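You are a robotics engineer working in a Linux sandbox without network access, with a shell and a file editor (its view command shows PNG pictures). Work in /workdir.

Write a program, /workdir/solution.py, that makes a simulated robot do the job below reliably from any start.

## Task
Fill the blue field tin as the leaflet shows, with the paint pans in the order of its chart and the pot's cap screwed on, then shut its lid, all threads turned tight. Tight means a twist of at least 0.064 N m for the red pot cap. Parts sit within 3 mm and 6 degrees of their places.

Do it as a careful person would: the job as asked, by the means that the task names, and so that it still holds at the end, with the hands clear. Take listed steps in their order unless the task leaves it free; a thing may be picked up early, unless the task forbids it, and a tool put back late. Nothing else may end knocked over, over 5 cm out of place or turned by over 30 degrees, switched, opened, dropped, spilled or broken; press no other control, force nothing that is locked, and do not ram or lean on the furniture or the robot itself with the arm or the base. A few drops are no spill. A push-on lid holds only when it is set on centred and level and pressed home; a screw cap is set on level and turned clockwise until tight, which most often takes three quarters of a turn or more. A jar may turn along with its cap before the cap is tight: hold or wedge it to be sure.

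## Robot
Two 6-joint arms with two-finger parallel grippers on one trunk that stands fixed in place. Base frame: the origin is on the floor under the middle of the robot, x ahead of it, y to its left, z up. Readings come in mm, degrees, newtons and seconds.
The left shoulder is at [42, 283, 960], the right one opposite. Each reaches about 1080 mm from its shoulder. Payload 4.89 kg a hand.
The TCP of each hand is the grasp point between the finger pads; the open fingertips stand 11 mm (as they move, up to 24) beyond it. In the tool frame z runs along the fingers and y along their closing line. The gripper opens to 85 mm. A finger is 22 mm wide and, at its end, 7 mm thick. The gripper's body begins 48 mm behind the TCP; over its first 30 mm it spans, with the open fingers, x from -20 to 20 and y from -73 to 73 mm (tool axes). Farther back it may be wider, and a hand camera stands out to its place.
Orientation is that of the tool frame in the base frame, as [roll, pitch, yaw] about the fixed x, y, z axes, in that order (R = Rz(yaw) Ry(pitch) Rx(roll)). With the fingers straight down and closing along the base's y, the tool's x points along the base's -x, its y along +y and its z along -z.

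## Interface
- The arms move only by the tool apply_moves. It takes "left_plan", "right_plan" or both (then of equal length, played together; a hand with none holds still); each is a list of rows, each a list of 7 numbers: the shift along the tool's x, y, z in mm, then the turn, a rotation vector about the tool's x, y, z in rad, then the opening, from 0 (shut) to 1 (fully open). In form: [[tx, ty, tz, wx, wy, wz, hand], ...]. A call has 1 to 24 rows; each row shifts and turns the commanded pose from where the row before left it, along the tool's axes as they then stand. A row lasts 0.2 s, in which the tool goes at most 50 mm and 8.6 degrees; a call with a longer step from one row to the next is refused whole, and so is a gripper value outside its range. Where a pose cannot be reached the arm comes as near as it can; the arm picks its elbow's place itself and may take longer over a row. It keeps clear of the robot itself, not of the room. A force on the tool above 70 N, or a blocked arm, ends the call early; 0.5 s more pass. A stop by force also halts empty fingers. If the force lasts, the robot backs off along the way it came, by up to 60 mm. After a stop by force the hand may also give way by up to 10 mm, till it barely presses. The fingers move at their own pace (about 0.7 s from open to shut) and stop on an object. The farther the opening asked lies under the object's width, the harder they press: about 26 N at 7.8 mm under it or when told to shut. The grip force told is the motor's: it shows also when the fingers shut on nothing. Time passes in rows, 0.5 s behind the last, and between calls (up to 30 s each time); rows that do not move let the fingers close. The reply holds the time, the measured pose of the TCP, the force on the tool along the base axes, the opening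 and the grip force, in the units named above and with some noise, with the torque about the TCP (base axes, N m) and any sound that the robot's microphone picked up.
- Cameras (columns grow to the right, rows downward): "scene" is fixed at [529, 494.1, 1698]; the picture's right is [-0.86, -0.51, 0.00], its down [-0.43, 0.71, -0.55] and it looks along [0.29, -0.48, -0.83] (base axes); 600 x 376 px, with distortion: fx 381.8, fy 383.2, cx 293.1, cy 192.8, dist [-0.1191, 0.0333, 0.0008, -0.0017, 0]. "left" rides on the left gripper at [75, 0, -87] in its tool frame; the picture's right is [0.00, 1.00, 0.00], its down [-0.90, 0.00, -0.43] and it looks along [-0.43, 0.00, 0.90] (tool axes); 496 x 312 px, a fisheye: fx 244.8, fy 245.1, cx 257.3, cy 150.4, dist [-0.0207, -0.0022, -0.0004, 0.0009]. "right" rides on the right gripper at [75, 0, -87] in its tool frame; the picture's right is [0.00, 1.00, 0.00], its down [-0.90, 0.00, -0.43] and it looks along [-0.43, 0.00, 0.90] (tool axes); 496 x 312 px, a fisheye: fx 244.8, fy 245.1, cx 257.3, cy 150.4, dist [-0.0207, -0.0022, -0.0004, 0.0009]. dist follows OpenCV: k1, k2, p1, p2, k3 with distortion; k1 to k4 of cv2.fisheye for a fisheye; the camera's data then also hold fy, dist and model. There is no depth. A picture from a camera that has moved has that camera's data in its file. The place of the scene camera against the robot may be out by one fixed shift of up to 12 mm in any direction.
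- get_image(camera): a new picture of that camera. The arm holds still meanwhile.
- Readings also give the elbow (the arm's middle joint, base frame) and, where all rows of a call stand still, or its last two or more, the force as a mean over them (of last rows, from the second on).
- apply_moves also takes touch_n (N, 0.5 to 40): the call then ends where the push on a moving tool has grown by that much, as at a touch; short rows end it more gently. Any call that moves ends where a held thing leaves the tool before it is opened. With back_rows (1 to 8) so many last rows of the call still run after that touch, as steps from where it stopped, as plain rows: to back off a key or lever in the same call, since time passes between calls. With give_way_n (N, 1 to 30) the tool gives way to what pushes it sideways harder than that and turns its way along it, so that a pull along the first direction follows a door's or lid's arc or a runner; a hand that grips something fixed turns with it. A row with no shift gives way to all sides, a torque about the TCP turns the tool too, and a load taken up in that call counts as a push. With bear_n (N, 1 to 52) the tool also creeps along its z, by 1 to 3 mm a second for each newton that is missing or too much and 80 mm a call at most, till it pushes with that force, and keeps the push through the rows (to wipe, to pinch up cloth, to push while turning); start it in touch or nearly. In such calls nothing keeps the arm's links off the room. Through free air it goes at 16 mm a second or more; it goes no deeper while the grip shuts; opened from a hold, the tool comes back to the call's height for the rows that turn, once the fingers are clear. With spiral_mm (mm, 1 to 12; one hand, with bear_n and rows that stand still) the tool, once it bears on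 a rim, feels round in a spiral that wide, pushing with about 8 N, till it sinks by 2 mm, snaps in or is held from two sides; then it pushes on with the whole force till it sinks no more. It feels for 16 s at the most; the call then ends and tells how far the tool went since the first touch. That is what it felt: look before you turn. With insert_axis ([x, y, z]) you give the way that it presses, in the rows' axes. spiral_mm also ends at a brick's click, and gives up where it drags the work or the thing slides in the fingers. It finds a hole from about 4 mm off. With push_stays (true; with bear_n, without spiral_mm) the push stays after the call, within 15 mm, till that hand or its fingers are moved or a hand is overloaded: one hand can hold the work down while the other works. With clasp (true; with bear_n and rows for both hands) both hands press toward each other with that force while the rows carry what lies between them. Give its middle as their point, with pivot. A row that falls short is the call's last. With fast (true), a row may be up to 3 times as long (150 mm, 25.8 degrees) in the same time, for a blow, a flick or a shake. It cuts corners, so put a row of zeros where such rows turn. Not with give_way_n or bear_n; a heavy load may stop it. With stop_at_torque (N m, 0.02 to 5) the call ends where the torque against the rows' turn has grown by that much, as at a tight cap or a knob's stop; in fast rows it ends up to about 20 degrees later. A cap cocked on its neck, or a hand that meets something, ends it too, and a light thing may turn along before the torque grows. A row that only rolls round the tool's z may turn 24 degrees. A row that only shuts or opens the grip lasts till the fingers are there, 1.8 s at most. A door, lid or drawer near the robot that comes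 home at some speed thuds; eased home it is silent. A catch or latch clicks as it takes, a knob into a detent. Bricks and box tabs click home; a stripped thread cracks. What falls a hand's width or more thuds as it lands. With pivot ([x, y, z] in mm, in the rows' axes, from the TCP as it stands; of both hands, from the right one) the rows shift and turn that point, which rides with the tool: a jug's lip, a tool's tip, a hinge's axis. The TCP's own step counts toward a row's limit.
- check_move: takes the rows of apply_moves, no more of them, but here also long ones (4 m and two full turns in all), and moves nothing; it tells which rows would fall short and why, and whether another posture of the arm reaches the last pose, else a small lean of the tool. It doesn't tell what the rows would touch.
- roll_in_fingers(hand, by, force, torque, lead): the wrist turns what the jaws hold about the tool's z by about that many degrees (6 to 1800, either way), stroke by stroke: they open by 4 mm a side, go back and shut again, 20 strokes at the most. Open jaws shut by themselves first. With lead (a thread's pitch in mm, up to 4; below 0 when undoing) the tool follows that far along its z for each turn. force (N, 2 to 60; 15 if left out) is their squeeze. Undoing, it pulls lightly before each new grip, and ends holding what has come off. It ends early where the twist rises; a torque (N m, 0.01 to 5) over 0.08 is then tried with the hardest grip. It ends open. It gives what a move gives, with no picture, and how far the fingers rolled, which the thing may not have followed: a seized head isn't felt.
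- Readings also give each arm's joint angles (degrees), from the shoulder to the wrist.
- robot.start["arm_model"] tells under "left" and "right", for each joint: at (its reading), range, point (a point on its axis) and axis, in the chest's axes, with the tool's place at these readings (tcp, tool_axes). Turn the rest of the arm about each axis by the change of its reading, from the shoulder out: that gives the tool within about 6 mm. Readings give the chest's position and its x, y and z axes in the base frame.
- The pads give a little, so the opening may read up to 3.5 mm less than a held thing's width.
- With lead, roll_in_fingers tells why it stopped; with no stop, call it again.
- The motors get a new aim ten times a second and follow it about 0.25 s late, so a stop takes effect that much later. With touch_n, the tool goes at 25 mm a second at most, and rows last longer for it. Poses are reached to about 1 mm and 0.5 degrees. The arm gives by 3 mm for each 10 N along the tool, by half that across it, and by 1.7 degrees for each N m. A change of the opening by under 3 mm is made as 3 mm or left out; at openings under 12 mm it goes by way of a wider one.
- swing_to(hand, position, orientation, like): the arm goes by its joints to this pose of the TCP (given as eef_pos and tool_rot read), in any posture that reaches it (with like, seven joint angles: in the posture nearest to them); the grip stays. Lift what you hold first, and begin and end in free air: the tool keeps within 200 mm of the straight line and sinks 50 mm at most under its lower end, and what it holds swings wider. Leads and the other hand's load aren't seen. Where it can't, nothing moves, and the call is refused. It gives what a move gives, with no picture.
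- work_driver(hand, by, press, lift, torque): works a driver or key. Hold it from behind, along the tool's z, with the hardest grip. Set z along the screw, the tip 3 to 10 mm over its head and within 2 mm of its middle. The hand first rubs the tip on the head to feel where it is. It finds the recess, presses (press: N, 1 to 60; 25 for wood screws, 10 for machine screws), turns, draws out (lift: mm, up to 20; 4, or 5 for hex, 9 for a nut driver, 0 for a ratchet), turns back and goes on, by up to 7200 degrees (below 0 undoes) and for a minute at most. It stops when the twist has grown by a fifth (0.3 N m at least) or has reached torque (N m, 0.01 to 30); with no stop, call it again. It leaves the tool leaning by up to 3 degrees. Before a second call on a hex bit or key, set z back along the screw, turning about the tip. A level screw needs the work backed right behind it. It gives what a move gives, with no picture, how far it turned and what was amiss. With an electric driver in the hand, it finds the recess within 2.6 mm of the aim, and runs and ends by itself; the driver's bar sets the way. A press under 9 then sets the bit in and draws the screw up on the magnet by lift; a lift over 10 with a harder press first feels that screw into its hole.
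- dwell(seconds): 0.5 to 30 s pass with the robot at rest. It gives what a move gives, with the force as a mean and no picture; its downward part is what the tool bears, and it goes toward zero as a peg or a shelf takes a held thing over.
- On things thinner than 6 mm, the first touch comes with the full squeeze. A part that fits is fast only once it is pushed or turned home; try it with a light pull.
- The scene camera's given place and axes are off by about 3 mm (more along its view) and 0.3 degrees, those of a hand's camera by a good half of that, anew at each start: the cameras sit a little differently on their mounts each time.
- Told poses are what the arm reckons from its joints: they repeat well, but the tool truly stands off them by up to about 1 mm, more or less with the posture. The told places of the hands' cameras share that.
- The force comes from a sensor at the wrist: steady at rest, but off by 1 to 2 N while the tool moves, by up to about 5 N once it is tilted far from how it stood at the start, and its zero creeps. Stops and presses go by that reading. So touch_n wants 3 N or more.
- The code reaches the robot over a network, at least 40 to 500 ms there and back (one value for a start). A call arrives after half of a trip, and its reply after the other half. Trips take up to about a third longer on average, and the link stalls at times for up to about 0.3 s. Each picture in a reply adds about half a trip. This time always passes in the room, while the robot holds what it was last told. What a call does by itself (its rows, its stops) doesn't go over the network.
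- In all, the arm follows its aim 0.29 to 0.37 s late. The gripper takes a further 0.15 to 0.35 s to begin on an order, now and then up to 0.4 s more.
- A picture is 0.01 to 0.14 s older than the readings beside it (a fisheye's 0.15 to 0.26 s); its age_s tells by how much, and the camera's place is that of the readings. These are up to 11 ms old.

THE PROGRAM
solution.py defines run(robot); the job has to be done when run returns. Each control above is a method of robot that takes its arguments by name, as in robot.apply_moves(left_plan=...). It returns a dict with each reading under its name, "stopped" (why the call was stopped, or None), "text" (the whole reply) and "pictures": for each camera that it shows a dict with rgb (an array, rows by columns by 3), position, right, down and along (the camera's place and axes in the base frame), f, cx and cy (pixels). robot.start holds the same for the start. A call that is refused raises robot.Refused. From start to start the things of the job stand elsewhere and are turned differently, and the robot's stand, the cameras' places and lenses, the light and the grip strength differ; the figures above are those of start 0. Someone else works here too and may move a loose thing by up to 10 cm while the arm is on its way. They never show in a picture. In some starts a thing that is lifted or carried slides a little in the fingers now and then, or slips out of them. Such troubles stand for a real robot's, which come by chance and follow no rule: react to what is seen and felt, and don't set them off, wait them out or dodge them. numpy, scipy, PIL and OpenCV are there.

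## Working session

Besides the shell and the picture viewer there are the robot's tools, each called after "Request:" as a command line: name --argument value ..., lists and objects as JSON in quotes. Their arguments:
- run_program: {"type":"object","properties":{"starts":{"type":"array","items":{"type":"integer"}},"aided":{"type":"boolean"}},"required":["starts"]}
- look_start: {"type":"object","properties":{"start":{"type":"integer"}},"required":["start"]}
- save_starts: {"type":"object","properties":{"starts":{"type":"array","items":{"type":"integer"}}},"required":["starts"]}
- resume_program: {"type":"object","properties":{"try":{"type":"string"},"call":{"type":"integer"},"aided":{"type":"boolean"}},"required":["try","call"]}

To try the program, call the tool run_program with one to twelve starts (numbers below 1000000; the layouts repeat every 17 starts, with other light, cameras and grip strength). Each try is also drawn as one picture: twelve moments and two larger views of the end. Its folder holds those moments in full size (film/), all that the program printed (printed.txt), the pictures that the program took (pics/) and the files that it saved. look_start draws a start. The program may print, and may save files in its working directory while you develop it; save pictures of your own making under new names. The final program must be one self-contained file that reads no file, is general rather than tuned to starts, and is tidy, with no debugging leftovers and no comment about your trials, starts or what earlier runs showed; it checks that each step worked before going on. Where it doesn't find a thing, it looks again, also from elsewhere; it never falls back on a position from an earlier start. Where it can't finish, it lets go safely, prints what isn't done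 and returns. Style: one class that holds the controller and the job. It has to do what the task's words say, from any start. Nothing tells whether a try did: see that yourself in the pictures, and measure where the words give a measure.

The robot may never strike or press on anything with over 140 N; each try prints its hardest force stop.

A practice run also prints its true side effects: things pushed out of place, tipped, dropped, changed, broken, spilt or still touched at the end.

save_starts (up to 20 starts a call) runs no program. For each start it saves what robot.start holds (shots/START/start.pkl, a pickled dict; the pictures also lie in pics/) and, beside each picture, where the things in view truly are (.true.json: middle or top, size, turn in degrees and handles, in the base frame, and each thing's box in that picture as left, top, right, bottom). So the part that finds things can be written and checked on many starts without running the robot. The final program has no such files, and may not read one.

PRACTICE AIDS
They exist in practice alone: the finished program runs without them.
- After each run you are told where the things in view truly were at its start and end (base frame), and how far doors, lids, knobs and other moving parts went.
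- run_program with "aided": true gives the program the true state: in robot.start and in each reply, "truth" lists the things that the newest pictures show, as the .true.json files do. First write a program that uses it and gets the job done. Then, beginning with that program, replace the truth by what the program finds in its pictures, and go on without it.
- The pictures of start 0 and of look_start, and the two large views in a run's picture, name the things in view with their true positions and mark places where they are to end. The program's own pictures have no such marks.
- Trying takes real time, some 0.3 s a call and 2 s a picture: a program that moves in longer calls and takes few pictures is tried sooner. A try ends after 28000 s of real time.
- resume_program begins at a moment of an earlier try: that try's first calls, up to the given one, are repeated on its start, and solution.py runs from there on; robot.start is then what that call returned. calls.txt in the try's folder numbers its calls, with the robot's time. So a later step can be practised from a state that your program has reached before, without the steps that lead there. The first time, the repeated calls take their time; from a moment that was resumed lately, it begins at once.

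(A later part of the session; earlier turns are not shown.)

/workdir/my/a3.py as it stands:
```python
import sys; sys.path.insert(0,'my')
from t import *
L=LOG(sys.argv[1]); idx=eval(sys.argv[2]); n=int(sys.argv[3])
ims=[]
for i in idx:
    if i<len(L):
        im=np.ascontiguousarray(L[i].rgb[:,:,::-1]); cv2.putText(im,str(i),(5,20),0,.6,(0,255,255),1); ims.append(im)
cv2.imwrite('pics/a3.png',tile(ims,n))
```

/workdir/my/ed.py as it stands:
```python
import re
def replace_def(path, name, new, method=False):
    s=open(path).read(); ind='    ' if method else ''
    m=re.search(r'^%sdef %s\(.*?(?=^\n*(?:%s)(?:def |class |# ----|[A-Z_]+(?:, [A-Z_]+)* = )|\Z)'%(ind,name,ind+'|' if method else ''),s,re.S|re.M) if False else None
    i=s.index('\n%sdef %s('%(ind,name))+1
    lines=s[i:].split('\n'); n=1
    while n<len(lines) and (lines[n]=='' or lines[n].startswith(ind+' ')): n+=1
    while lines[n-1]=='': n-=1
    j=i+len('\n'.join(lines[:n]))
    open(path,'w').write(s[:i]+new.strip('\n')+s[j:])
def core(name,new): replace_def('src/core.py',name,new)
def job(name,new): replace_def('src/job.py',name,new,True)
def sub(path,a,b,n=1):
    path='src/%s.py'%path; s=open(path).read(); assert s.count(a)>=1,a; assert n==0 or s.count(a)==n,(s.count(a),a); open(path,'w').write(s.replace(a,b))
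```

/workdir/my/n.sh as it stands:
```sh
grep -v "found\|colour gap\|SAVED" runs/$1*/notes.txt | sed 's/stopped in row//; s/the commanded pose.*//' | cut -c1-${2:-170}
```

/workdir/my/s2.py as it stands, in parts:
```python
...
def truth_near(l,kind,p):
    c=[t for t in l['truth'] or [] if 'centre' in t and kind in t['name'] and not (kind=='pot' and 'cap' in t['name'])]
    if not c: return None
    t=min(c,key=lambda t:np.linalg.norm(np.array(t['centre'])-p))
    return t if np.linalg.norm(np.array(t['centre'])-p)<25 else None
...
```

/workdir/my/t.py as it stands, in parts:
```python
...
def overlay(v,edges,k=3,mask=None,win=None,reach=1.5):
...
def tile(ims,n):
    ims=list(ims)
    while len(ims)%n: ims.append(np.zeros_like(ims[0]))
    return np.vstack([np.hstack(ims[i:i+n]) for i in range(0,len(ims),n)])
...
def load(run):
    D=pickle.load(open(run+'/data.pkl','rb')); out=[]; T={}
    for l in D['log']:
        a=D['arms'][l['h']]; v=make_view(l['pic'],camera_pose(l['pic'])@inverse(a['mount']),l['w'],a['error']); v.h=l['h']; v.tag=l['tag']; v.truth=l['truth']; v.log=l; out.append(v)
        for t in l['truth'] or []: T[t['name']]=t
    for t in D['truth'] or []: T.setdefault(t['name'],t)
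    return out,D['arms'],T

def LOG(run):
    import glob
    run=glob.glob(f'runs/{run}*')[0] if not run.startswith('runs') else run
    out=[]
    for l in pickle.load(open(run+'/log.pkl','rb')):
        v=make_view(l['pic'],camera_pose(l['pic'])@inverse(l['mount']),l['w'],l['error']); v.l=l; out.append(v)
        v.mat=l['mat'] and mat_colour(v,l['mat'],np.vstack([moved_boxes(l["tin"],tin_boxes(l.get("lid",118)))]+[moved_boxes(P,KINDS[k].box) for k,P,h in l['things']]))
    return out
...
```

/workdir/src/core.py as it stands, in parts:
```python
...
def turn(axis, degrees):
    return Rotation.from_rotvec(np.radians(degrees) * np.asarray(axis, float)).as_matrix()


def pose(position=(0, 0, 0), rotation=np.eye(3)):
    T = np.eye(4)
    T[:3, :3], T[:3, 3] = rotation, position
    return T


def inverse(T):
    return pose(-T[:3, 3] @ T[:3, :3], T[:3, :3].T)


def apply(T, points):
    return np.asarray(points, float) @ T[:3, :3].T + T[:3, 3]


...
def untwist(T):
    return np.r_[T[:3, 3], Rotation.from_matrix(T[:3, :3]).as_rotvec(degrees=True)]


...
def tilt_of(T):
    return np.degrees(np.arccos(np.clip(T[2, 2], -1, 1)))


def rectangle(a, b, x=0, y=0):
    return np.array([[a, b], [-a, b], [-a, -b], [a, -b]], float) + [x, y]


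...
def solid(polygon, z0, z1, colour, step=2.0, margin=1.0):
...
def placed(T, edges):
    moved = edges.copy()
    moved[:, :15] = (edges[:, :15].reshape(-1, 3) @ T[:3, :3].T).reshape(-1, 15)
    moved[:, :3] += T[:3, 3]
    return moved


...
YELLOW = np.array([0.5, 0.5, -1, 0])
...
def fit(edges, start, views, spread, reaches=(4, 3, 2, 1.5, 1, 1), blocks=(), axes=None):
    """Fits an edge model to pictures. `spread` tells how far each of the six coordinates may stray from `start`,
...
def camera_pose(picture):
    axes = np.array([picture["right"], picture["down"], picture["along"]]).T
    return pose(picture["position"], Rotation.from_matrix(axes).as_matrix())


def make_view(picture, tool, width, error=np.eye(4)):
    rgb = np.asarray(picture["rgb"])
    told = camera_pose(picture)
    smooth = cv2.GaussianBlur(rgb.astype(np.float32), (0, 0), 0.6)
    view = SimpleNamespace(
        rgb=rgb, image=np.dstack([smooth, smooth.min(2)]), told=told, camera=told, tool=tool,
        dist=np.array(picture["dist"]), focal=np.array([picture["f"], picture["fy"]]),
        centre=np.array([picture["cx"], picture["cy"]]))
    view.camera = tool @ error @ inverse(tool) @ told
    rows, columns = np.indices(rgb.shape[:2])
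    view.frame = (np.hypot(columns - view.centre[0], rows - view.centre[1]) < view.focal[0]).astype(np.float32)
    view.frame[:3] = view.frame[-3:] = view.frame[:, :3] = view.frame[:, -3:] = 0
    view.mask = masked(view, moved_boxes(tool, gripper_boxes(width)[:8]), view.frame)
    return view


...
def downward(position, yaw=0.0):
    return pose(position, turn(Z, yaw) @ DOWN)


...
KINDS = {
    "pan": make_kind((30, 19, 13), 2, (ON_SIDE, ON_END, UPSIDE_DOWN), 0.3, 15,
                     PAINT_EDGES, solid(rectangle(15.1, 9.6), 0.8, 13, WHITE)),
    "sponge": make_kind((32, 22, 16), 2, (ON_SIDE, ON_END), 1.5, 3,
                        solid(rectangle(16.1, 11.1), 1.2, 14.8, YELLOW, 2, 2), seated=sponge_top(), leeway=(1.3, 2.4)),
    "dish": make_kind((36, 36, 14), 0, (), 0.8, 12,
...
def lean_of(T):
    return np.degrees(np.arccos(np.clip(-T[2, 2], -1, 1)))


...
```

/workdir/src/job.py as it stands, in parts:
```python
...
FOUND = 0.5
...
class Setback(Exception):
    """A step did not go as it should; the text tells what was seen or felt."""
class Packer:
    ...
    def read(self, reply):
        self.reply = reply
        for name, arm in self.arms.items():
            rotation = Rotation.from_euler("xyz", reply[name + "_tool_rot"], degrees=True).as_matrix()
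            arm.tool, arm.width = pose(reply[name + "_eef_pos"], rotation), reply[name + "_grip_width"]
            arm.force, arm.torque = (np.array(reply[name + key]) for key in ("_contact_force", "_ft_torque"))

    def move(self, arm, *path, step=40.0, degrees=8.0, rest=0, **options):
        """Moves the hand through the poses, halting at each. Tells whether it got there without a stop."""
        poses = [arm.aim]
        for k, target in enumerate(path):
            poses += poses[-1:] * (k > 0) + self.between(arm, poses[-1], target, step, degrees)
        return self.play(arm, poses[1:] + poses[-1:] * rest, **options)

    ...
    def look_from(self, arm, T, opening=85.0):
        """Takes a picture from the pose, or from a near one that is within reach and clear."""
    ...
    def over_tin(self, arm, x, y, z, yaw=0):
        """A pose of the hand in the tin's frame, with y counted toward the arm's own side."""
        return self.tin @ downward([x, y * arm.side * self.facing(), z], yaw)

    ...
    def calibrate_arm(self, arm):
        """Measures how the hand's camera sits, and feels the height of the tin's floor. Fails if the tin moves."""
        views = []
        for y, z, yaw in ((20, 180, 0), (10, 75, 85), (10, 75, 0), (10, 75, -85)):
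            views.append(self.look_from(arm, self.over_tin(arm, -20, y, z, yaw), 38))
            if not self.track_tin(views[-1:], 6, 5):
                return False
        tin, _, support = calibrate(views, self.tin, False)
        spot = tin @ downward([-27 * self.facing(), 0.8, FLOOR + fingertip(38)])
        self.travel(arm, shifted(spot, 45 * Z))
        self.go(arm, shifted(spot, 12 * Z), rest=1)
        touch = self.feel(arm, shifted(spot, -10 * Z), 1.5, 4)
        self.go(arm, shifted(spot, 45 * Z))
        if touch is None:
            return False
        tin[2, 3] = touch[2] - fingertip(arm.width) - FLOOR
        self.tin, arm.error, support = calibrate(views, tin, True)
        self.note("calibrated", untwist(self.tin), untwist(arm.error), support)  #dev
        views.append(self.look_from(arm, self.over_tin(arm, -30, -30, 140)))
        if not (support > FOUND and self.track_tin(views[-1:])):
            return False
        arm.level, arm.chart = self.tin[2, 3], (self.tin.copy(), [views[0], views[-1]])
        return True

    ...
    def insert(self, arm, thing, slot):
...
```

```bash
cd /workdir && cat my/t.py my/s2.py; ls runs | tail -20; sh my/n.sh 026_start28 200; python my/a3.py 026_start28 '[0,1,2,3,4,5,6,7,8,9,10,11]' 3
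```

```text
import sys,pickle,json; sys.path.insert(0,'src')
from core import *
def V(run,n,mount=np.eye(4),w=None):
    d=pickle.load(open(f'{run}/{n}.pkl','rb'))
    p=d["pic"]; told=pose(p["position"],np.array([p["right"],p["down"],p["along"]]).T)
    return make_view(p,told@inverse(NOM),w or d.get("w",36),mount)
def overlay(v,edges,k=3,mask=None,win=None,reach=1.5):
    im=cv2.resize(v.rgb[:,:,::-1],None,fx=k,fy=k,interpolation=cv2.INTER_CUBIC)
    m=match(v,edges,reach,mask or ())
    if len(m[0]):
        for p,o,t in zip(project(v,m[0]),m[2],m[3]):
            c=(0,255,0) if t>.5 and abs(o)<.8 else (0,0,255) if t>.5 else (255,0,255)
            cv2.circle(im,tuple(np.round(((p+.5)*k-.5)*4).astype(int)),4,c,-1,shift=2)
    if win is not None:
        u=project(v,win[0]); r=win[1]; im=np.pad(im,((r*k,r*k),(r*k,r*k),(0,0)))
        u=np.clip(u,0,[495,311]); a,b=int(u[0]*k),int(u[1]*k); im=im[b:b+2*r*k,a:a+2*r*k]
    return im
def tile(ims,n):
    ims=list(ims)
    while len(ims)%n: ims.append(np.zeros_like(ims[0]))
    return np.vstack([np.hstack(ims[i:i+n]) for i in range(0,len(ims),n)])
np.set_printoptions(precision=2,suppress=True,linewidth=200)
NOM=pose([75,0,-87],turn(Y,-25.5)@turn(Z,90))
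CAL=pickle.load(open('my/cal.pkl','rb'))
TINE=np.vstack([hollow(rectangle(58.4,113.5),4,13.4,WHITE,5,8),(lambda o:o[o[:,0]<60])(solid(rectangle(61.3,116.2),0.8,13.4,-WHITE,5,8))])
def rect(v,T,xr,yr,z,res):
    x,y=np.meshgrid(np.arange(xr[1],xr[0],-res),np.arange(yr[1],yr[0],-res),indexing='ij')
    u=project(v,apply(T,np.stack([x,y,0*x+z],-1))).astype(np.float32)
    return cv2.remap(v.rgb.astype(np.float32),u[...,0],u[...,1],cv2.INTER_CUBIC),sample(v.mask,u)
def ticks(im,xr,yr,res,step=10):
    im=np.ascontiguousarray(np.clip(im,0,255).astype(np.uint8)[:,:,::-1])
    for y in range(-500,500,step):
        for x in range(-500,500,step):
            u,v=int(round((yr[1]-y)/res)),int(round((xr[1]-x)/res))
            if 0<=u<im.shape[1] and 0<=v<im.shape[0]:
                im[max(v-1,0):v+2,u]=im[v,max(u-1,0):u+2]=(0,0,255)
                if v<step/res: cv2.putText(im,str(y),(u-10,12),0,.4,(0,200,255),1)
                if u<step/res: cv2.putText(im,str(x),(2,v+4),0,.4,(0,200,255),1)
    return im
def bundle(edges_of,x,sd,items,reaches=(3,2,1.5,1,1,1),show=False):
    """items: list of (view, mask); edges_of(x,i) gives world edges for item i"""
    x0=np.array(x,float); x=x0.copy(); sd=np.array(sd,float)
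    for reach in reaches:
        Js,os,ts=[],[],[]
        for i,(v,m) in enumerate(items):
            E=edges_of(x,i); r=match(v,E,reach,v.mask if m is None else m)
            if r is None: continue
            p,n,o,t=r; idx=np.array([np.argmin(np.abs(E[:,:3]-a).sum(1)) for a in p])
            J=np.stack([(n*(edges_of(x+1e-4*e,i)[idx,:3]-p)).sum(1)/1e-4 for e in np.eye(len(x))],1)
            Js.append(J); os.append(o); ts.append(t)
        J,o,t=np.vstack(Js),np.concatenate(os),np.concatenate(ts); d=0*x
        for _ in range(4):
            w=t/(1+((o-J@d)/reach)**2)**2; H=(J.T*w)@J+np.diag(1/sd**2); d=np.linalg.solve(H,J.T@(w*o)-(x-x0)/sd**2)
        x=x+d
        if show: print(reach,x,np.median(np.abs(o-J@d)))
    return x,np.sqrt(np.diag(np.linalg.inv(H))),np.median(np.abs(o-J@d))
def tin_views():
    views=[]
    for key,(T,M) in CAL.items():
        h='left' if key.endswith('left') else 'right'; run=key[:-len(h)]
        names=[f'tin{k}' for k in (0,1,2,3,4,5,6,7,8,9,10,11,12,13)] if '004' in key else [f'{h}_tin{k}' for k in range(3)]
        for n in names:
            v=V(run,n,M,85 if '004' in key else None); T2,s=fit(TINE,T,[v],[.3,.1,.01,.01,.01,.1],(1,1)); views.append((v,T2))
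    return views

def load(run):
    D=pickle.load(open(run+'/data.pkl','rb')); out=[]; T={}
    for l in D['log']:
        a=D['arms'][l['h']]; v=make_view(l['pic'],camera_pose(l['pic'])@inverse(a['mount']),l['w'],a['error']); v.h=l['h']; v.tag=l['tag']; v.truth=l['truth']; v.log=l; out.append(v)
        for t in l['truth'] or []: T[t['name']]=t
    for t in D['truth'] or []: T.setdefault(t['name'],t)
    return out,D['arms'],T

def LOG(run):
    import glob
    run=glob.glob(f'runs/{run}*')[0] if not run.startswith('runs') else run
    out=[]
    for l in pickle.load(open(run+'/log.pkl','rb')):
        v=make_view(l['pic'],camera_pose(l['pic'])@inverse(l['mount']),l['w'],l['error']); v.l=l; out.append(v)
        v.mat=l['mat'] and mat_colour(v,l['mat'],np.vstack([moved_boxes(l["tin"],tin_boxes(l.get("lid",118)))]+[moved_boxes(P,KINDS[k].box) for k,P,h in l['things']]))
    return out
def show(v,k=2,tin=False,win=None,things=True):
    l=v.l; E=[placed(v.tool@l['held'] if held else T,KINDS[kind].edges) for kind,T,held in l['things']] if things else []
    if tin: E.append(placed(l['tin'],TIN_EDGES))
    if not E: E=[placed(pose([0,0,9000]),TIN_EDGES)]
    return overlay(v,np.vstack(E),k,win=win)
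import sys,glob; sys.path.insert(0,'my')
from t import *
KN={'pan':'pan','sponge':'sponge','dish':'dish','pot':'pot','cap':'cap','brush':'brush'}
def truth_near(l,kind,p):
    c=[t for t in l['truth'] or [] if 'centre' in t and kind in t['name'] and not (kind=='pot' and 'cap' in t['name'])]
    if not c: return None
    t=min(c,key=lambda t:np.linalg.norm(np.array(t['centre'])-p))
    return t if np.linalg.norm(np.array(t['centre'])-p)<25 else None
if __name__=='__main__':
  for run in sys.argv[1:]:
    D=pickle.load(open(glob.glob(f'runs/{run}*')[0]+'/log.pkl','rb'))
    print(run)
    for i,l in enumerate(D):
        if l['held'] is None: continue
        kind=[k for k,P,h in l['things'] if h][0]
        tool=camera_pose(l['pic'])@inverse(l['mount']); P=tool@l['held']
        t=truth_near(l,kind,P[:3,3])
        if t is None: print(i,kind,'none'); continue
        d=(np.array(t['centre'])-P[:3,3])@tool[:3,:3]
        if np.abs(d[0])>1.6 or abs(d[2])>1.8 or abs(t['tilt']-tilt_of(P))>4: print(i,l['h'],kind,'true-prior in tool',d,t['tilt'],'%.1f'%tilt_of(P))
021_start35
021_start36
021_start37
021_start39
021_start42
021_start44
023_start11
024_start11
024_start54
024_start59
025_start28
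025_start41
025_start46
025_start48
026_start28
026_start51
026_start55
026_start57
026_start58
026_start60
   4     8 p0   search tin 0.71 74.80 (([859.5, -13.9, 752.4]), 179)
   6    10 p1   search tin 0.77 83.55 (([861.5, -15.5, 753.5]), 179)
   8    14 p2   tin 0.71 [ 0.1 -3.5  0.3]
  10    18 p3   tin 0.58 [-0.7  2.7  0.6]
  12    22 p4   tin 0.70 [ 1.1 -2.1 -0.8]
  15    32 p5   tin 0.82 [-2.3 -0.8 -0. ]
  19    45 p5   felt [ 0.2  0.9 14.2] [-0.2 -0.2  0.8]
  20    46 p5   felt [ 0.2  0.9 14.2] [ 0.  -0.1  0.7]
  21    47 p5   calibrated [862.5 -13.7 758.5   0.   -0.  179.3] [ 2.2  0.2 -4.2 -0.4 -0.2 -0.1] 0.68
  23    49 p6   tin 0.72 [-0.5 -0.  -0.1]
  34    70 p10  tin 0.83 [-1.5  1.1 -0.1]
  37    80 p11  tin 0.75 [1.8 0.4 0. ]
  40    89 p12  tin 0.74 [-1.9 -0.2  0. ]
  42    93 p13  tin 0.79 [0.2 1.6 0.1]
  45   102 p13  felt [-0.1  0.7  8. ] [-0.5 -0.3  0.2]
  46   103 p13  felt [-0.1  0.7  8. ] [-0.2 -0.9  0.5]
  47   104 p13  calibrated [863.7 -15.8 758.2   0.   -0.  179.2] [-0.9  0.7  2.  -0.1 -0.  -0.1] 0.76
  49   106 p14  tin 0.78 [-0.4 -0.  -0. ]
Traceback (most recent call last):
  File "solution.py", line 1639, in run
    job = Packer(spy); job.run()
                       ~~~~~~~^^
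  File "solution.py", line 1597, in run
    self.prepare()
    ~~~~~~~~~~~~^^
  File "solution.py", line 1103, in prepare
    self.read_chart()
    ~~~~~~~~~~~~~~~^^
  File "solution.py", line 1119, in read_chart
    raise Setback("the chart in the lid could not be read")
<run_path>.Setback: the chart in the lid could not be read
```

View /workdir/pics/a3.png

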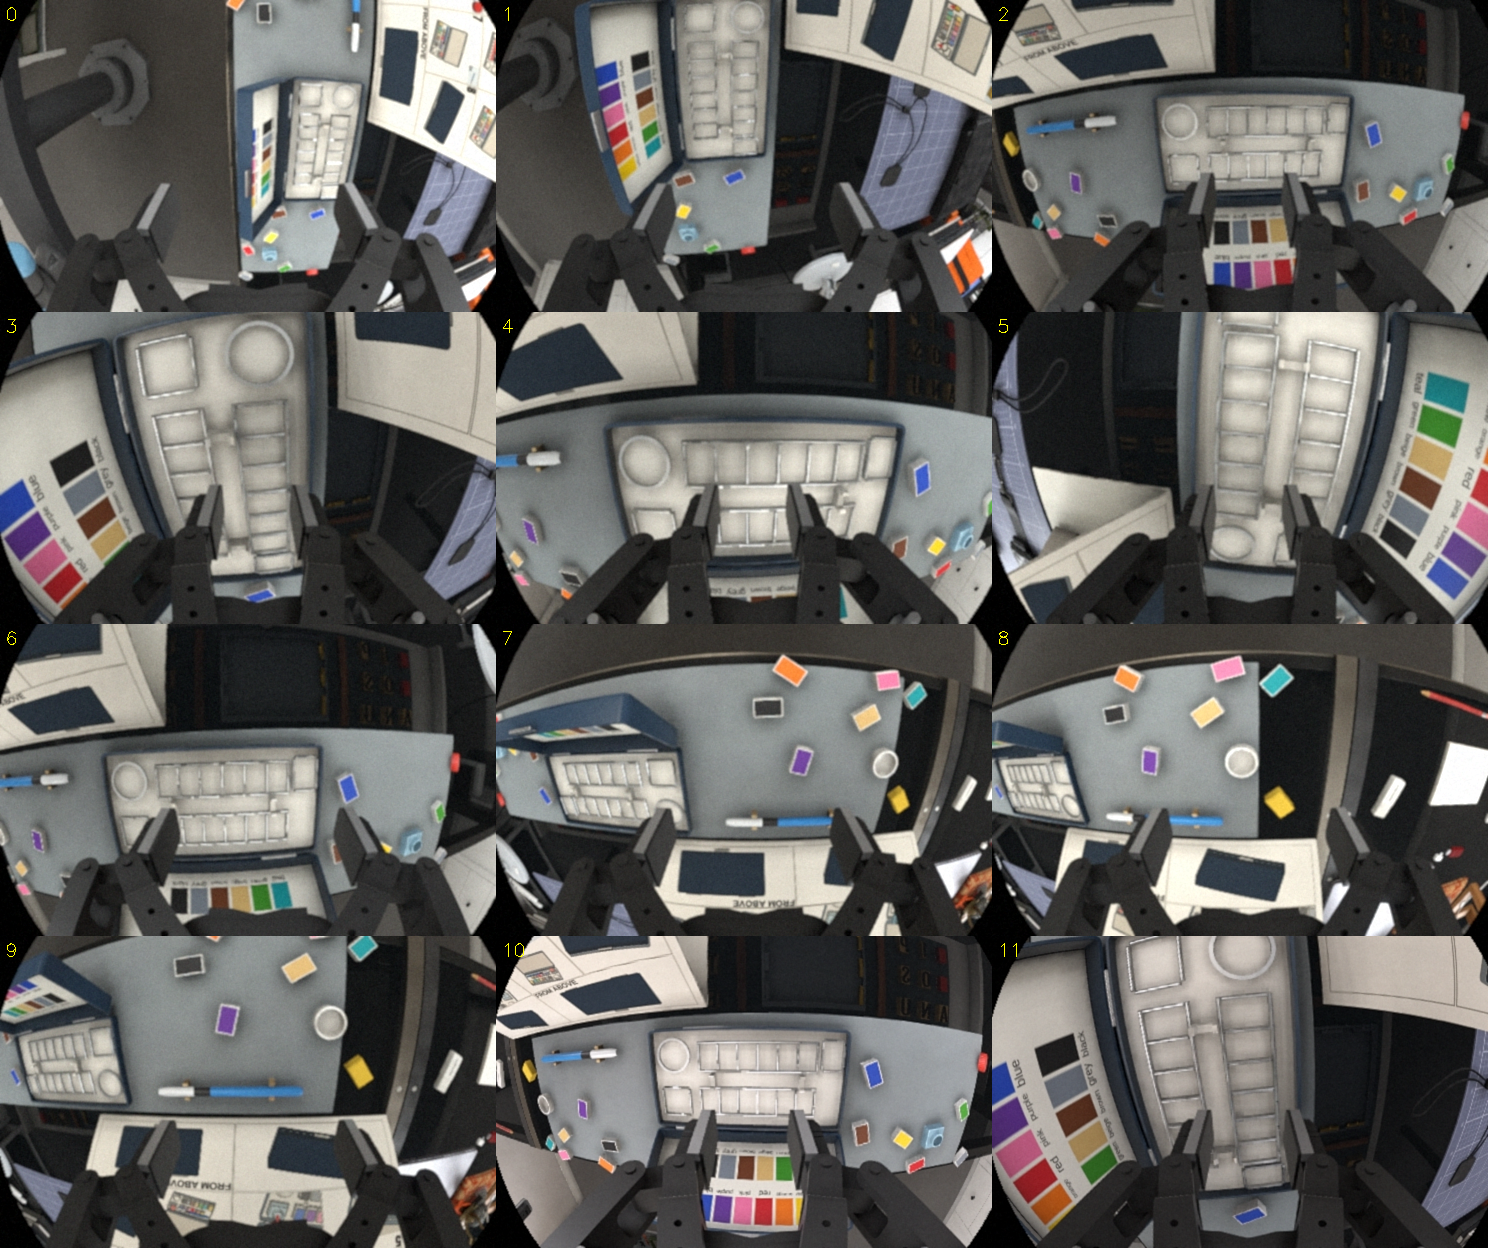

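```bash
cd /workdir && cat > my/e12.py <<'EOF'
import sys; sys.path.insert(0,'my')
from ed import *
sub('core','''    view.frame = (np.hypot(columns - view.centre[0], rows - view.centre[1]) < view.focal[0]).astype(np.float32)
''','''    view.frame = (np.hypot(columns - view.centre[0], rows - view.centre[1]) < view.focal[0]).astype(np.float32)
    view.frame[rows > view.centre[1] + 0.54 * view.focal[1]] = 0
''')
sub('job','''self.look_from(arm, self.over_tin(arm, -30, -30, 140))''','''self.look_from(arm, self.tin @ downward([35, 12, 165]))''')
EOF
python my/e12.py; python my/s2.py 026_start57 026_start51 026_start55 026_start58 026_start60 024_start54 024_start59; sh my/n.sh 026_start57 | grep -n -A22 "PLAN sponge" | head -70
```

```text
026_start57
140 left sponge true-prior in tool [ 2.66 -1.   -4.04] 2 0.4
156 cap none
157 cap none
163 brush none
164 brush none
026_start51
35 left pan true-prior in tool [ 2.12 -0.9   0.11] 0 0.2
50 left pan true-prior in tool [ 1.96 -1.16 -0.02] 0 0.5
61 left pan true-prior in tool [ 0.98 -1.39  0.51] 5 0.2
75 right pan true-prior in tool [1.67 0.44 0.06] 90 89.8
77 right pan true-prior in tool [-1.96 -1.    0.52] 2 0.3
82 right pan true-prior in tool [ 0.38 -0.15  1.83] 0 0.3
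108 cap none
109 cap none
115 brush none
116 brush none
026_start55
35 left pan true-prior in tool [-2.25  0.65 -0.16] 7 10.5
70 left pan true-prior in tool [-1.78  0.13 -0.67] 0 0.3
85 left pan true-prior in tool [-1.8   0.27 -0.22] 0 0.1
90 left sponge true-prior in tool [ 1.79  0.82 -0.58] 1 0.2
105 cap none
106 cap none
112 brush none
113 brush none
026_start58
22 right pan true-prior in tool [-0.23  0.12  2.21] 6 0.4
41 left pan true-prior in tool [2.09 0.5  0.11] 0 0.1
51 left pan true-prior in tool [-1.65 -0.14  0.65] 0 0.2
61 left pan true-prior in tool [2.65 0.95 0.41] 0 0.2
89 left sponge true-prior in tool [ 3.65  1.11 -3.25] 1 0.2
93 left dish true-prior in tool [1.79 0.76 0.34] 0 0.4
94 left dish true-prior in tool [-0.22  0.4   1.95] 3 0.1
103 cap none
104 cap none
110 brush none
111 brush none
026_start60
26 left pan true-prior in tool [-2.65 -0.02 -0.53] 0 0.2
31 right pan true-prior in tool [ 1.65 -0.53  0.15] 0 0.4
77 left pan true-prior in tool [1.81 2.2  0.21] 1 0.4
81 left sponge true-prior in tool [ 1.66 -0.37 -0.13] 0 0.1
89 left sponge true-prior in tool [-3.87  0.78 -0.15] 2 5.8
90 left sponge true-prior in tool [-0.47  0.8  -0.04] 9 0.1
104 cap none
105 cap none
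111 brush none
112 brush none
024_start54
134 cap none
135 cap none
141 brush none
142 brush none
024_start59
30 right pan true-prior in tool [ 2.05  0.04 -0.26] 0 0.0
52 right pan true-prior in tool [-1.74 -1.02  0.25] 0 0.3
53 right pan true-prior in tool [ 1.72 -0.45 -0.1 ] 1 0.1
109 cap none
115 cap none
116 cap none
122 brush none
123 brush none
178: 544  1044 p123 PLAN sponge left True 10.56 flat [  0.  -0.   0. -56.] [ 0.  -0.   0.  90.6] 46.00 [-8.   0.  23.9]
179- 547  1053 p124 close look 0.90 flat 0.00 [-0.3 -1.  -0.  -0.   0.   0.3]
180- 552      REPLY left joints allow a turn about the tool's z of: [100.0, -240.0] |  1 (left hand): the held thing left the tool; 
181- 552  1060 p124 gripped 30.80 0.90 [ 0.4  0.4 -0.4 -0.2 -0.4  0.1]
182- 553  1062 p124 SETBACK the fingers did not shut well on the sponge
183- 556  1068 p125 tin 0.75 [-1.2  0.7  0.1]
184: 566  1084 p130 PLAN sponge left True 10.58 flat [  0.    0.   -0.  -56.4] [ 0.  -0.   0.  90.7] 46.00 [-8.   0.  23.9]
185- 568  1104 p131 close look 0.90 flat 0.00 [-0.3 -0.2  0.  -0.   0.   0.4]
186- 572  1110 p131 gripped 28.50 6.60 [-0.8  0.3 -1.   0.  -0.   0.1]
187- 574  1112 p132 held 0.95 [ 0.2 -0.   0.2  0.   1.4 -0.2]
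188- 576  1117 p133 held 0.96 [-3.3  0.   3.9  0.   0.3 -0.2]
189- 576  1117 p133 tin 0.80 [ 0.1 -0.3  0.1]
190- 582  1126 p133 pressed [-0.2  0.2  0.8] [-0.1  0.2  0.8] [-0.4  0.2  2.5] [2. 1. 1.] 90.36
191- 588  1137 p135 tin 0.73 [ 0.   0.  -0.2]
192- 588  1137 p135 check sponge 0.90 [ -1.   -2.4   2.2 -14.5   1.3  -0.4]
193- 592  1148 p137 close look 0.93  14.69 [-0.2  0.2  0.3 -0.1 -1.2 -0.2]
194: 592  1148 p137 PLAN sponge left True 6.34  [ -4.7   0.    0.  -89.8] [ 10.    0.1  -0.  -89.4] 46.00 [ 0.3  0.  23.9]
195- 594  1151 p138 close look 0.90  15.29 [ 0.2 -0.1  0.1 -0.6  0.1 -0.2]
196- 599  1158 p138 gripped 27.50 8.00 [ 0.1 -0.4 -0.7 -0.3 -0.   0.2]
197- 601  1160 p139 held 0.86 [-3.   0.   3.9 -0.  -0.5  0. ]
198- 603  1162 p140 held 0.91 [ 0.3  0.  -0.1  0.   1.  -0.1]
199- 603  1162 p140 tin 0.52 [-0.2 -0.1  0.1]
200- 609  1172 p140 pressed [-0.4  0.2 -1.6] [-0. -0. -2.] [0.  0.  0.5] [-2. -1.  0.] -89.31
201- 615  1179 p142 tin 0.73 [ 0.1  0.2 -0. ]
202- 615  1179 p142 check sponge 0.89 [ 0.7 -0.3  0.1  0.1 -1.6 -0.3]
203- 615  1179 p142 PLAN dish left True 3.46 flat [-0.  -0.   0.   1.6] [  0.   -0.    0.  -89.3] 50.00 [ 0.   0.  22.2]
204- 617  1184 p143 close look 0.94 flat 0.00 [ 0.2 -0.2 -0.  -0.   0.   0.2]
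205- 621  1191 p143 gripped 36.00 29.70 [ 0.  -0.2 -0.1  0.1 -0.1  0.2]
206- 623  1192 p144 held 0.84 [-0.4 -0.8  0.  -0.  -0.9 -0. ]
207- 625  1197 p145 held 0.76 [-0.  -0.1  0.   0.   0.4  0. ]
208- 625  1197 p145 tin 0.76 [-0.   0.6 -0. ]
209- 631  1206 p145 pressed [ 0.2 -0.2  2.7] [ 0.4 -0.2 -0.9] [-2.6  2.4 10.5] [-7.  5. -3.] -89.28
210- 637  1218 p147 tin 0.67 [ 0.  -0.4  0.1]
211- 637  1218 p147 check dish 0.84 [-0.7  0.5 -0.4  0.4 -1.5  0. ]
212- 642  1230 p149 close look 0.88  13.12 [-0.8 -0.7 -0.2  0.6  1.  -0.9]
213- 642  1230 p149 PLAN pot right True 3.96  [ 13.1  -0.1   0.  -40.2] [  0.   -0.    0.  -89.2] 46.00 [ 0.   0.  19.9]
214- 644  1233 p150 close look 0.86  12.93 [ 0.   0.1 -0.  -0.1  0.1 -0. ]
215- 649  1240 p150 gripped 32.00 29.90 [ 0.9  0.2 -0.2 -0.  -0.1 -0.1]
216- 651  1242 p151 held 0.87 [-0.2 -0.5 -0.1 -0.1 -0.3  0.1]
```

```bash
cd /workdir && cat > my/s3.py <<'EOF'
import sys,glob; sys.path.insert(0,'my')
from t import *
from s2 import truth_near
for run in sorted(glob.glob('runs/02[0-9]_*'))+sorted(glob.glob('runs/01[6-9]_*')):
    try: D=pickle.load(open(run+'/log.pkl','rb'))
    except Exception: continue
    prev=None
    for i,l in enumerate(D):
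        if l.get('held') is None: prev=None; continue
        kind=[k for k,P,h in l['things'] if h][0]
        tool=camera_pose(l['pic'])@inverse(l['mount']); P=tool@l['held']
        t=truth_near(l,kind,P[:3,3])
        if t is None: continue
        c=apply(inverse(tool),np.array(t['centre'],float))
        d=c-(l['held'][:3,3] if prev is None else prev)
        if np.linalg.norm(d[[0,2]])>2.4: print(run[5:],i,kind,'first' if prev is None else 'next ',d,'lean %.0f'%lean_of(tool),'tilt',t['tilt'])
        prev=c
EOF
python my/s3.py
```

```text
020_start31 12 pan first [ 2.66  0.33 -1.66] lean 20 tilt 180
020_start31 28 pan first [-2.33 -0.53  0.92] lean 42 tilt 90
020_start31 72 pan first [-2.4  -0.89  0.58] lean 2 tilt 90
021_start35 52 pan first [-2.13  0.89 -1.49] lean 0 tilt 0
021_start35 118 sponge first [-2.94  0.07 -0.83] lean 3 tilt 0
021_start35 148 sponge first [-3.18  0.49 -0.6 ] lean 2 tilt 2
021_start35 156 sponge first [-3.53  1.11 -1.04] lean 3 tilt 0
021_start35 171 sponge first [-3.57  0.34 -1.01] lean 5 tilt 1
021_start35 179 sponge first [-2.44  0.93 -1.56] lean 2 tilt 3
021_start36 121 sponge first [-2.49 -1.15  0.2 ] lean 2 tilt 1
021_start36 150 sponge first [-2.23 -1.5   1.41] lean 4 tilt 1
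021_start36 208 sponge first [-2.35 -2.5  -0.57] lean 5 tilt 3
021_start39 45 pan next  [-2.49 -0.24  0.36] lean 2 tilt 1
021_start39 81 pan first [-2.16  0.36  1.48] lean 8 tilt 8
021_start44 118 sponge first [-2.55  0.21  0.39] lean 4 tilt 4
021_start44 132 sponge first [-3.23 -0.27  0.23] lean 5 tilt 2
026_start51 76 pan next  [-2.43 -0.96  0.81] lean 55 tilt 1
026_start58 61 pan first [2.65 0.95 0.41] lean 0 tilt 0
026_start58 62 pan next  [-2.36 -0.82  0.46] lean 1 tilt 1
026_start60 26 pan first [-2.65 -0.02 -0.53] lean 0 tilt 0
026_start60 89 sponge first [-3.87  0.78 -0.15] lean 6 tilt 2
016_start17 24 pan first [ 2.2  -0.63 -1.2 ] lean 33 tilt 34
016_start31 22 pan first [ 3.22 -0.25 -0.01] lean 0 tilt 0
016_start31 23 pan next  [-2.92  0.32 -0.27] lean 1 tilt 1
016_start31 31 pan first [-2.66 -0.58 -0.36] lean 1 tilt 0
016_start31 32 pan next  [3.92 1.5  0.22] lean 2 tilt 2
016_start31 42 pan next  [-2.64  1.21  0.29] lean 1 tilt 1
016_start31 47 pan first [-2.61  0.42 -0.76] lean 0 tilt 0
016_start31 57 pan next  [2.99 0.55 0.25] lean 4 tilt 4
016_start31 61 pan next  [2.58 0.48 0.34] lean 1 tilt 1
016_start31 76 pan first [-2.57  0.21 -0.49] lean 1 tilt 0
016_start31 92 dish next  [ 2.54  1.87 -0.2 ] lean 1 tilt 1
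017_start31 2 pan next  [ 2.85  1.89 -0.02] lean 1 tilt 1
```

```bash
cd /workdir && ls runs/026_start55* runs/026_start55*/film; cat runs/026_start55*/printed.txt | tail -5; tail -12 runs/026_start55*/calls.txt | cut -c1-200; nproc; free -g | head -2
```

```text
runs/026_start55:
calls.txt
film
film.png
log.pkl
notes.txt
pics
printed.txt
solution.py
state

runs/026_start55/film:
00_0s.png
01_44s.png
02_84s.png
03_129s.png
04_193s.png
05_269s.png
06_377s.png
07_523s.png
08_725s.png
09_850s.png
10_992s.png
11_1149s.png
real 1686 s, 541 calls, 117 pictures
530 1121.0 s apply_moves
531 1124.1 s apply_moves
532 1126.5 s apply_moves
533 1128.6 s apply_moves
534 1130.8 s apply_moves
535 1134.3 s apply_moves
536 1137.9 s apply_moves
537 1139.4 s apply_moves
538 1142.0 s apply_moves
539 1143.5 s apply_moves
540 1147.4 s apply_moves
541 1149.1 s apply_moves
2
               total        used        free      shared  buff/cache   available
Mem:               3           0           2           0           1           3
```

```bash
cd /workdir && cp -r src my/src_before_e13 && cat > my/e13.py <<'EOF'
import sys; sys.path.insert(0,'my')
from ed import *
job('set_grip','''
    def set_grip(self, arm, opening):
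        arm.opening = min(85.0, opening)
        if not self.move(arm, rest=1):
            self.move(arm, rest=1)
''')
job('track_load','''
    def track_load(self, arm, view):
        """Measures how the held part sits between the fingers, where it may have slid down or swung."""
        thing, frame = arm.load, view.tool
        down, fits = -frame[2, :3] * [1, 0, 1], []
        for slid, swung in ((0, 0), (4, 0), (8, 0), (0, 15), (0, -15), (4, 15), (4, -15)):
            start = frame @ pose(arm.held[:3, 3] + slid * down, turn(Y, swung) @ arm.held[:3, :3])
            found = fit(KINDS[thing.kind].edges, start, [view], [2, 0.4, 0.5, 0.5, 3, 1], (5, 3, 2, 1.5, 1, 1),
                        axes=frame[:3, :3])
            stray = np.linalg.norm(found.pose[:3, 3] - start[:3, 3])
            fits.append((found.support - 0.04 * stray - 0.03 * slid - 0.008 * abs(swung), found))
        best = max(fits, key=lambda f: f[0])[1]
        self.note("held", best.support, untwist(inverse(frame) @ best.pose @ inverse(pose(rotation=arm.held[:3, :3]))) - [*arm.held[:3, 3], 0, 0, 0])  #dev
        if best.support < FOUND - 0.15:
            raise Setback("the part is not between the fingers as it should be")
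        thing.pose, arm.held = best.pose, inverse(frame) @ best.pose
''')
EOF
python my/e13.py
cat > my/s4.py <<'EOF'
import sys,glob; sys.path.insert(0,'my')
from t import *
from s2 import truth_near
H=((0, 0), (4, 0), (8, 0), (0, 15), (0, -15), (4, 15), (4, -15))
for run in sorted(glob.glob('runs/02[1-9]_*')):
    try: D=pickle.load(open(run+'/log.pkl','rb'))
    except Exception: continue
    for i,l in enumerate(D):
        if l.get('held') is None: continue
        kind=[k for k,P,h in l['things'] if h][0]
        view=make_view(l['pic'],camera_pose(l['pic'])@inverse(l['mount']),l['w'],l['error']); frame=view.tool; held=l['held']
        down=-frame[2,:3]*[1,0,1]; fits=[]; best=None
        for n,(slid,swung) in enumerate(H):
            start = frame @ pose(held[:3, 3] + slid * down, turn(Y, swung) @ held[:3, :3])
            found = fit(KINDS[kind].edges, start, [view], [2, 0.4, 0.5, 0.5, 3, 1], (5, 3, 2, 1.5, 1, 1), axes=frame[:3, :3]); found.n=n
            stray = np.linalg.norm(found.pose[:3, 3] - start[:3, 3])
            fits.append((found.support - 0.04 * stray - 0.03 * slid - 0.008 * abs(swung), found))
            if best is None or found.support > best.support + 0.12: best = found
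        new=max(fits,key=lambda f:f[0])[1]
        if new.n or best.n:
            t=truth_near(l,kind,new.pose[:3,3])
            e=lambda f:(np.array(t['centre'])-f.pose[:3,3])@frame[:3,:3] if t else None
            print(run[5:],i,kind,'old',H[best.n],'%.2f'%best.support,e(best),'new',H[new.n],'%.2f'%new.support,e(new),'null %.2f'%fits[0][1].support,'tilt',t and t['tilt'],'%.0f %.0f'%(tilt_of(best.pose),tilt_of(new.pose)))
EOF
time python my/s4.py
```

```text
021_start35 69 pan old (0, -15) 0.65 [ 2.68 -0.12  0.33] new (0, 0) 0.52 [ 0.25 -0.12  0.22] null 0.52 tilt 1 14 0
021_start35 132 sponge old (0, 0) 0.86 [ 0.78  1.18 -0.94] new (0, 15) 0.98 [ 1.28  1.17 -0.95] null 0.86 tilt 10 9 9
021_start35 148 sponge old (4, 0) 0.93 [ 2.17  0.49 -4.29] new (0, -15) 0.97 [-0.74  0.49 -0.55] null 0.77 tilt 2 2 15
021_start35 193 sponge old (0, 15) 0.97 [ 1.02  0.9  -1.97] new (0, 15) 0.97 [ 1.02  0.9  -1.97] null 0.80 tilt 4 12 12
021_start36 128 sponge old (4, 0) 0.95 [ 2.68  1.04 -3.72] new (0, -15) 0.96 [-0.31  1.04 -0.03] null 0.62 tilt 0 2 19
021_start36 143 sponge old (4, 0) 0.96 [ 2.45  0.85 -3.92] new (0, -15) 0.96 [-0.46  0.85 -0.27] null 0.79 tilt 0 1 17
021_start36 144 sponge old (0, -15) 0.97 [-0.46  1.07  0.55] new (0, -15) 0.97 [-0.46  1.07  0.55] null 0.84 tilt 0 16 16
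021_start36 150 sponge old (4, 0) 0.90 [ 1.45 -1.5  -2.38] new (0, -15) 0.89 [-1.44 -1.5   1.39] null 0.65 tilt 1 4 14
021_start36 151 sponge old (4, 0) 0.94 [ 1.79 -1.94 -2.66] new (0, -15) 0.92 [-1.15 -1.94  1.14] null 0.60 tilt 4 0 17
021_start36 157 sponge old (4, 0) 0.88 [ 2.69 -1.98 -3.8 ] new (0, -15) 0.90 [-0.25 -1.98  0.02] null 0.67 tilt 1 3 16
021_start36 158 sponge old (4, 0) 0.91 [ 2.54 -1.89 -3.75] new (0, -15) 0.93 [-0.33 -1.89  0.06] null 0.68 tilt 4 1 16
021_start36 164 sponge old (4, 0) 0.92 [ 3.11  1.25 -4.35] new (0, -15) 0.94 [ 0.22  1.25 -0.61] null 0.79 tilt 1 4 16
021_start36 165 sponge old (0, -15) 0.96 [-0.27  1.31 -0.61] new (0, -15) 0.96 [-0.27  1.31 -0.61] null 0.82 tilt 3 16 16
021_start36 171 sponge old (4, 0) 0.85 [ 2.93  1.5  -3.87] new (0, -15) 0.84 [-0.02  1.5  -0.07] null 0.64 tilt 0 4 18
021_start36 172 sponge old (4, 0) 0.89 [ 2.62  1.81 -3.67] new (0, -15) 0.90 [-0.29  1.81  0.11] null 0.72 tilt 3 0 16
021_start36 180 sponge old (4, 0) 0.94 [ 3.01  0.85 -3.88] new (0, -15) 0.94 [ 0.15  0.85 -0.2 ] null 0.77 tilt 2 4 19
021_start36 181 sponge old (4, 0) 0.95 [ 3.26  1.76 -4.15] new (0, -15) 0.96 [ 0.41  1.76 -0.5 ] null 0.81 tilt 3 1 16
021_start36 193 sponge old (4, 0) 0.92 [ 1.77  1.51 -2.98] new (0, -15) 0.92 [-1.07  1.51  0.79] null 0.75 tilt 0 3 13
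021_start36 201 sponge old (0, 0) 0.87 [-0.36 -1.52 -0.12] new (0, -15) 0.99 [-1.05 -1.52  0.14] null 0.87 tilt 1 5 12
021_start36 202 sponge old (0, 0) 0.87 [-0.3  -1.46 -0.3 ] new (0, -15) 0.99 [-0.96 -1.46 -0.1 ] null 0.87 tilt 4 2 15
021_start36 208 sponge old (0, 0) 0.64 [ 0.   -2.5  -0.53] new (0, -15) 0.75 [-0.53 -2.5  -0.53] null 0.64 tilt 3 5 15
021_start36 209 sponge old (0, 0) 0.76 [ 0.69 -1.36 -0.54] new (0, -15) 0.86 [ 0.07 -1.36 -0.44] null 0.76 tilt 8 1 15
021_start39 112 sponge old (4, 0) 0.98 [ 1.69  0.24 -2.51] new (0, -15) 0.97 [-1.25  0.24  1.16] null 0.76 tilt 1 1 17
021_start39 113 sponge old (4, 0) 0.99 [ 1.37  0.06 -3.09] new (0, 15) 0.98 [-1.    0.06  0.84] null 0.76 tilt 0 1 12
021_start39 120 sponge old (4, 0) 0.94 [ 2.16  0.74 -2.76] new (0, -15) 0.94 [-0.77  0.74  0.95] null 0.79 tilt 1 1 16
021_start39 126 sponge old (4, 0) 0.98 [ 1.91  0.1  -2.98] new (0, -15) 0.97 [-1.09  0.1   0.71] null 0.69 tilt 1 2 15
021_start42 63 pan old (4, 0) 0.23 [-4.24  0.17 -2.38] new (0, 0) 0.00 [1.01 0.17 1.04] null 0.00 tilt 0 172 173
021_start44 104 sponge old (0, 0) 0.71 [-0.32 -0.02  0.79] new (0, -15) 0.82 [-0.82 -0.02  0.82] null 0.71 tilt 2 4 16
021_start44 105 sponge old (4, 0) 0.86 [ 1.5  -0.54 -3.05] new (0, -15) 0.89 [-1.46 -0.54  0.74] null 0.73 tilt 5 0 16
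021_start44 125 sponge old (4, 0) 0.93 [ 1.69  0.24 -2.61] new (0, -15) 0.92 [-1.28  0.24  1.15] null 0.67 tilt 0 3 16
021_start44 126 sponge old (4, 0) 0.90 [ 2.13  0.22 -3.48] new (0, 15) 0.88 [-0.22  0.22  0.49] null 0.70 tilt 3 0 13
021_start44 132 sponge old (0, -15) 0.85 [-2.06 -0.27  0.22] new (0, -15) 0.85 [-2.06 -0.27  0.22] null 0.73 tilt 2 17 17
021_start44 133 sponge old (4, 0) 0.91 [ 1.28 -0.48 -3.62] new (0, -15) 0.91 [-1.61 -0.48  0.1 ] null 0.78 tilt 4 1 16
021_start44 153 sponge old (4, 0) 0.97 [ 1.79 -0.1  -3.71] new (0, -15) 0.98 [-1.2  -0.1   0.06] null 0.75 tilt 0 2 17
021_start44 154 sponge old (4, 0) 0.95 [ 2.05  0.02 -3.39] new (0, -15) 0.97 [-0.89  0.02  0.31] null 0.82 tilt 1 1 16
021_start44 160 sponge old (0, 0) 0.66 [-1.14 -0.67  0.1 ] new (0, -15) 0.77 [-1.67 -0.67  0.1 ] null 0.66 tilt 2 6 17
021_start44 161 sponge old (4, 0) 0.82 [ 1.91 -0.49 -3.12] new (0, -15) 0.82 [-1.02 -0.49  0.7 ] null 0.69 tilt 5 0 15
021_start44 167 sponge old (8, 0) 0.73 [ 4.14  0.03 -6.63] new (4, -15) 0.77 [ 1.25  0.07 -2.74] null 0.42 tilt 0 15 31
021_start44 173 sponge old (4, 0) 0.95 [ 3.83  1.18 -3.95] new (0, 15) 0.96 [ 1.51  1.18 -0.04] null 0.80 tilt 0 1 12
026_start57 133 sponge old (4, 0) 0.96 [ 3.08 -1.92 -4.84] new (0, 15) 0.97 [ 0.43 -1.92 -0.77] null 0.75 tilt 1 1 12
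026_start57 139 sponge old (4, 0) 0.86 [ 3.15 -0.54 -5.  ] new (0, 0) 0.65 [ 0.76 -0.53 -1.28] null 0.65 tilt 14 16 17
026_start58 88 sponge old (4, 0) 0.97 [ 2.25 -0.12 -3.28] new (0, -15) 0.99 [-0.68 -0.12  0.34] null 0.75 tilt 0 1 17
real	0m15.531s
user	0m15.310s
sys	0m0.376s
```

```bash
cd /workdir && cat > my/s5.py <<'EOF'
import sys,glob; sys.path.insert(0,'my')
from t import *
ims=[]
for run,i in (('026_start57',132),('026_start57',133),('026_start58',88),('021_start39',112),('026_start51',None),('026_start55',None),('026_start60',None),('024_start59',None)):
    L=LOG(run)
    if i is None: i=[k for k,v in enumerate(L) if v.l['held'] is not None and any(h and kk=='sponge' for kk,P,h in v.l['things'])][0]
    v=L[i]; T=v.tool@v.l['held']
    ims.append(overlay(v,placed(T,KINDS['sponge'].edges),5,win=(T[:3,3],38)))
cv2.imwrite('pics/a3.png',tile(ims,4))
EOF
python my/s5.py
```

```text
(no output)
```

View /workdir/pics/a3.png

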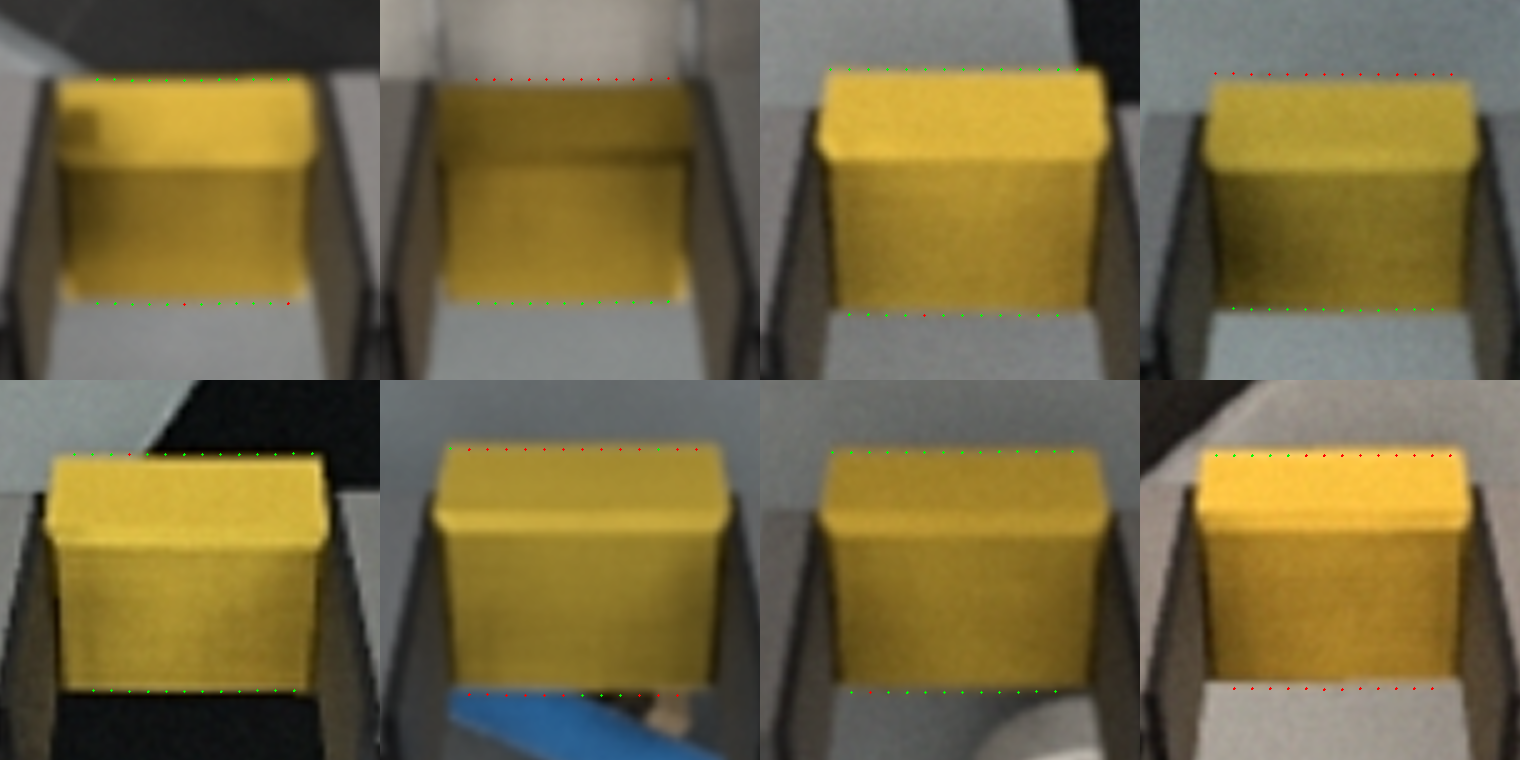

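```bash
cd /workdir && python - <<'EOF'
import sys; sys.path.insert(0,'my')
from ed import *
sub('core','solid(rectangle(16.1, 11.1), 1.2, 14.8, YELLOW, 2, 2)','solid(rectangle(16, 11), 1.6, 14.4, YELLOW, 2, 2)')
sub('job','found.support - 0.04 * stray - 0.03 * slid - 0.008 * abs(swung)','found.support - 0.04 * stray - 0.01 * slid - 0.25 * bool(slid or swung)')
s=open('my/s4.py').read().replace('found.support - 0.04 * stray - 0.03 * slid - 0.008 * abs(swung)','found.support - 0.04 * stray - 0.01 * slid - 0.25 * bool(slid or swung)').replace("if new.n or best.n:","if new.n or (kind=='sponge' and fits[0][1].support<0.72):")
open('my/s4.py','w').write(s)
EOF
python my/s4.py
```

```text
021_start35 103 sponge old (0, 0) 0.72 [-0.63  0.18 -1.18] new (0, 0) 0.72 [-0.63  0.18 -1.18] null 0.72 tilt 1 1 1
021_start36 113 sponge old (0, 0) 0.61 [ 0.92 -0.37  0.24] new (0, 0) 0.61 [ 0.92 -0.37  0.24] null 0.61 tilt 0 1 1
021_start44 167 sponge old (4, 0) 0.71 [ 2.12  0.16 -3.05] new (4, 15) 0.72 [ 2.23  0.21 -2.7 ] null 0.46 tilt 0 15 3
```

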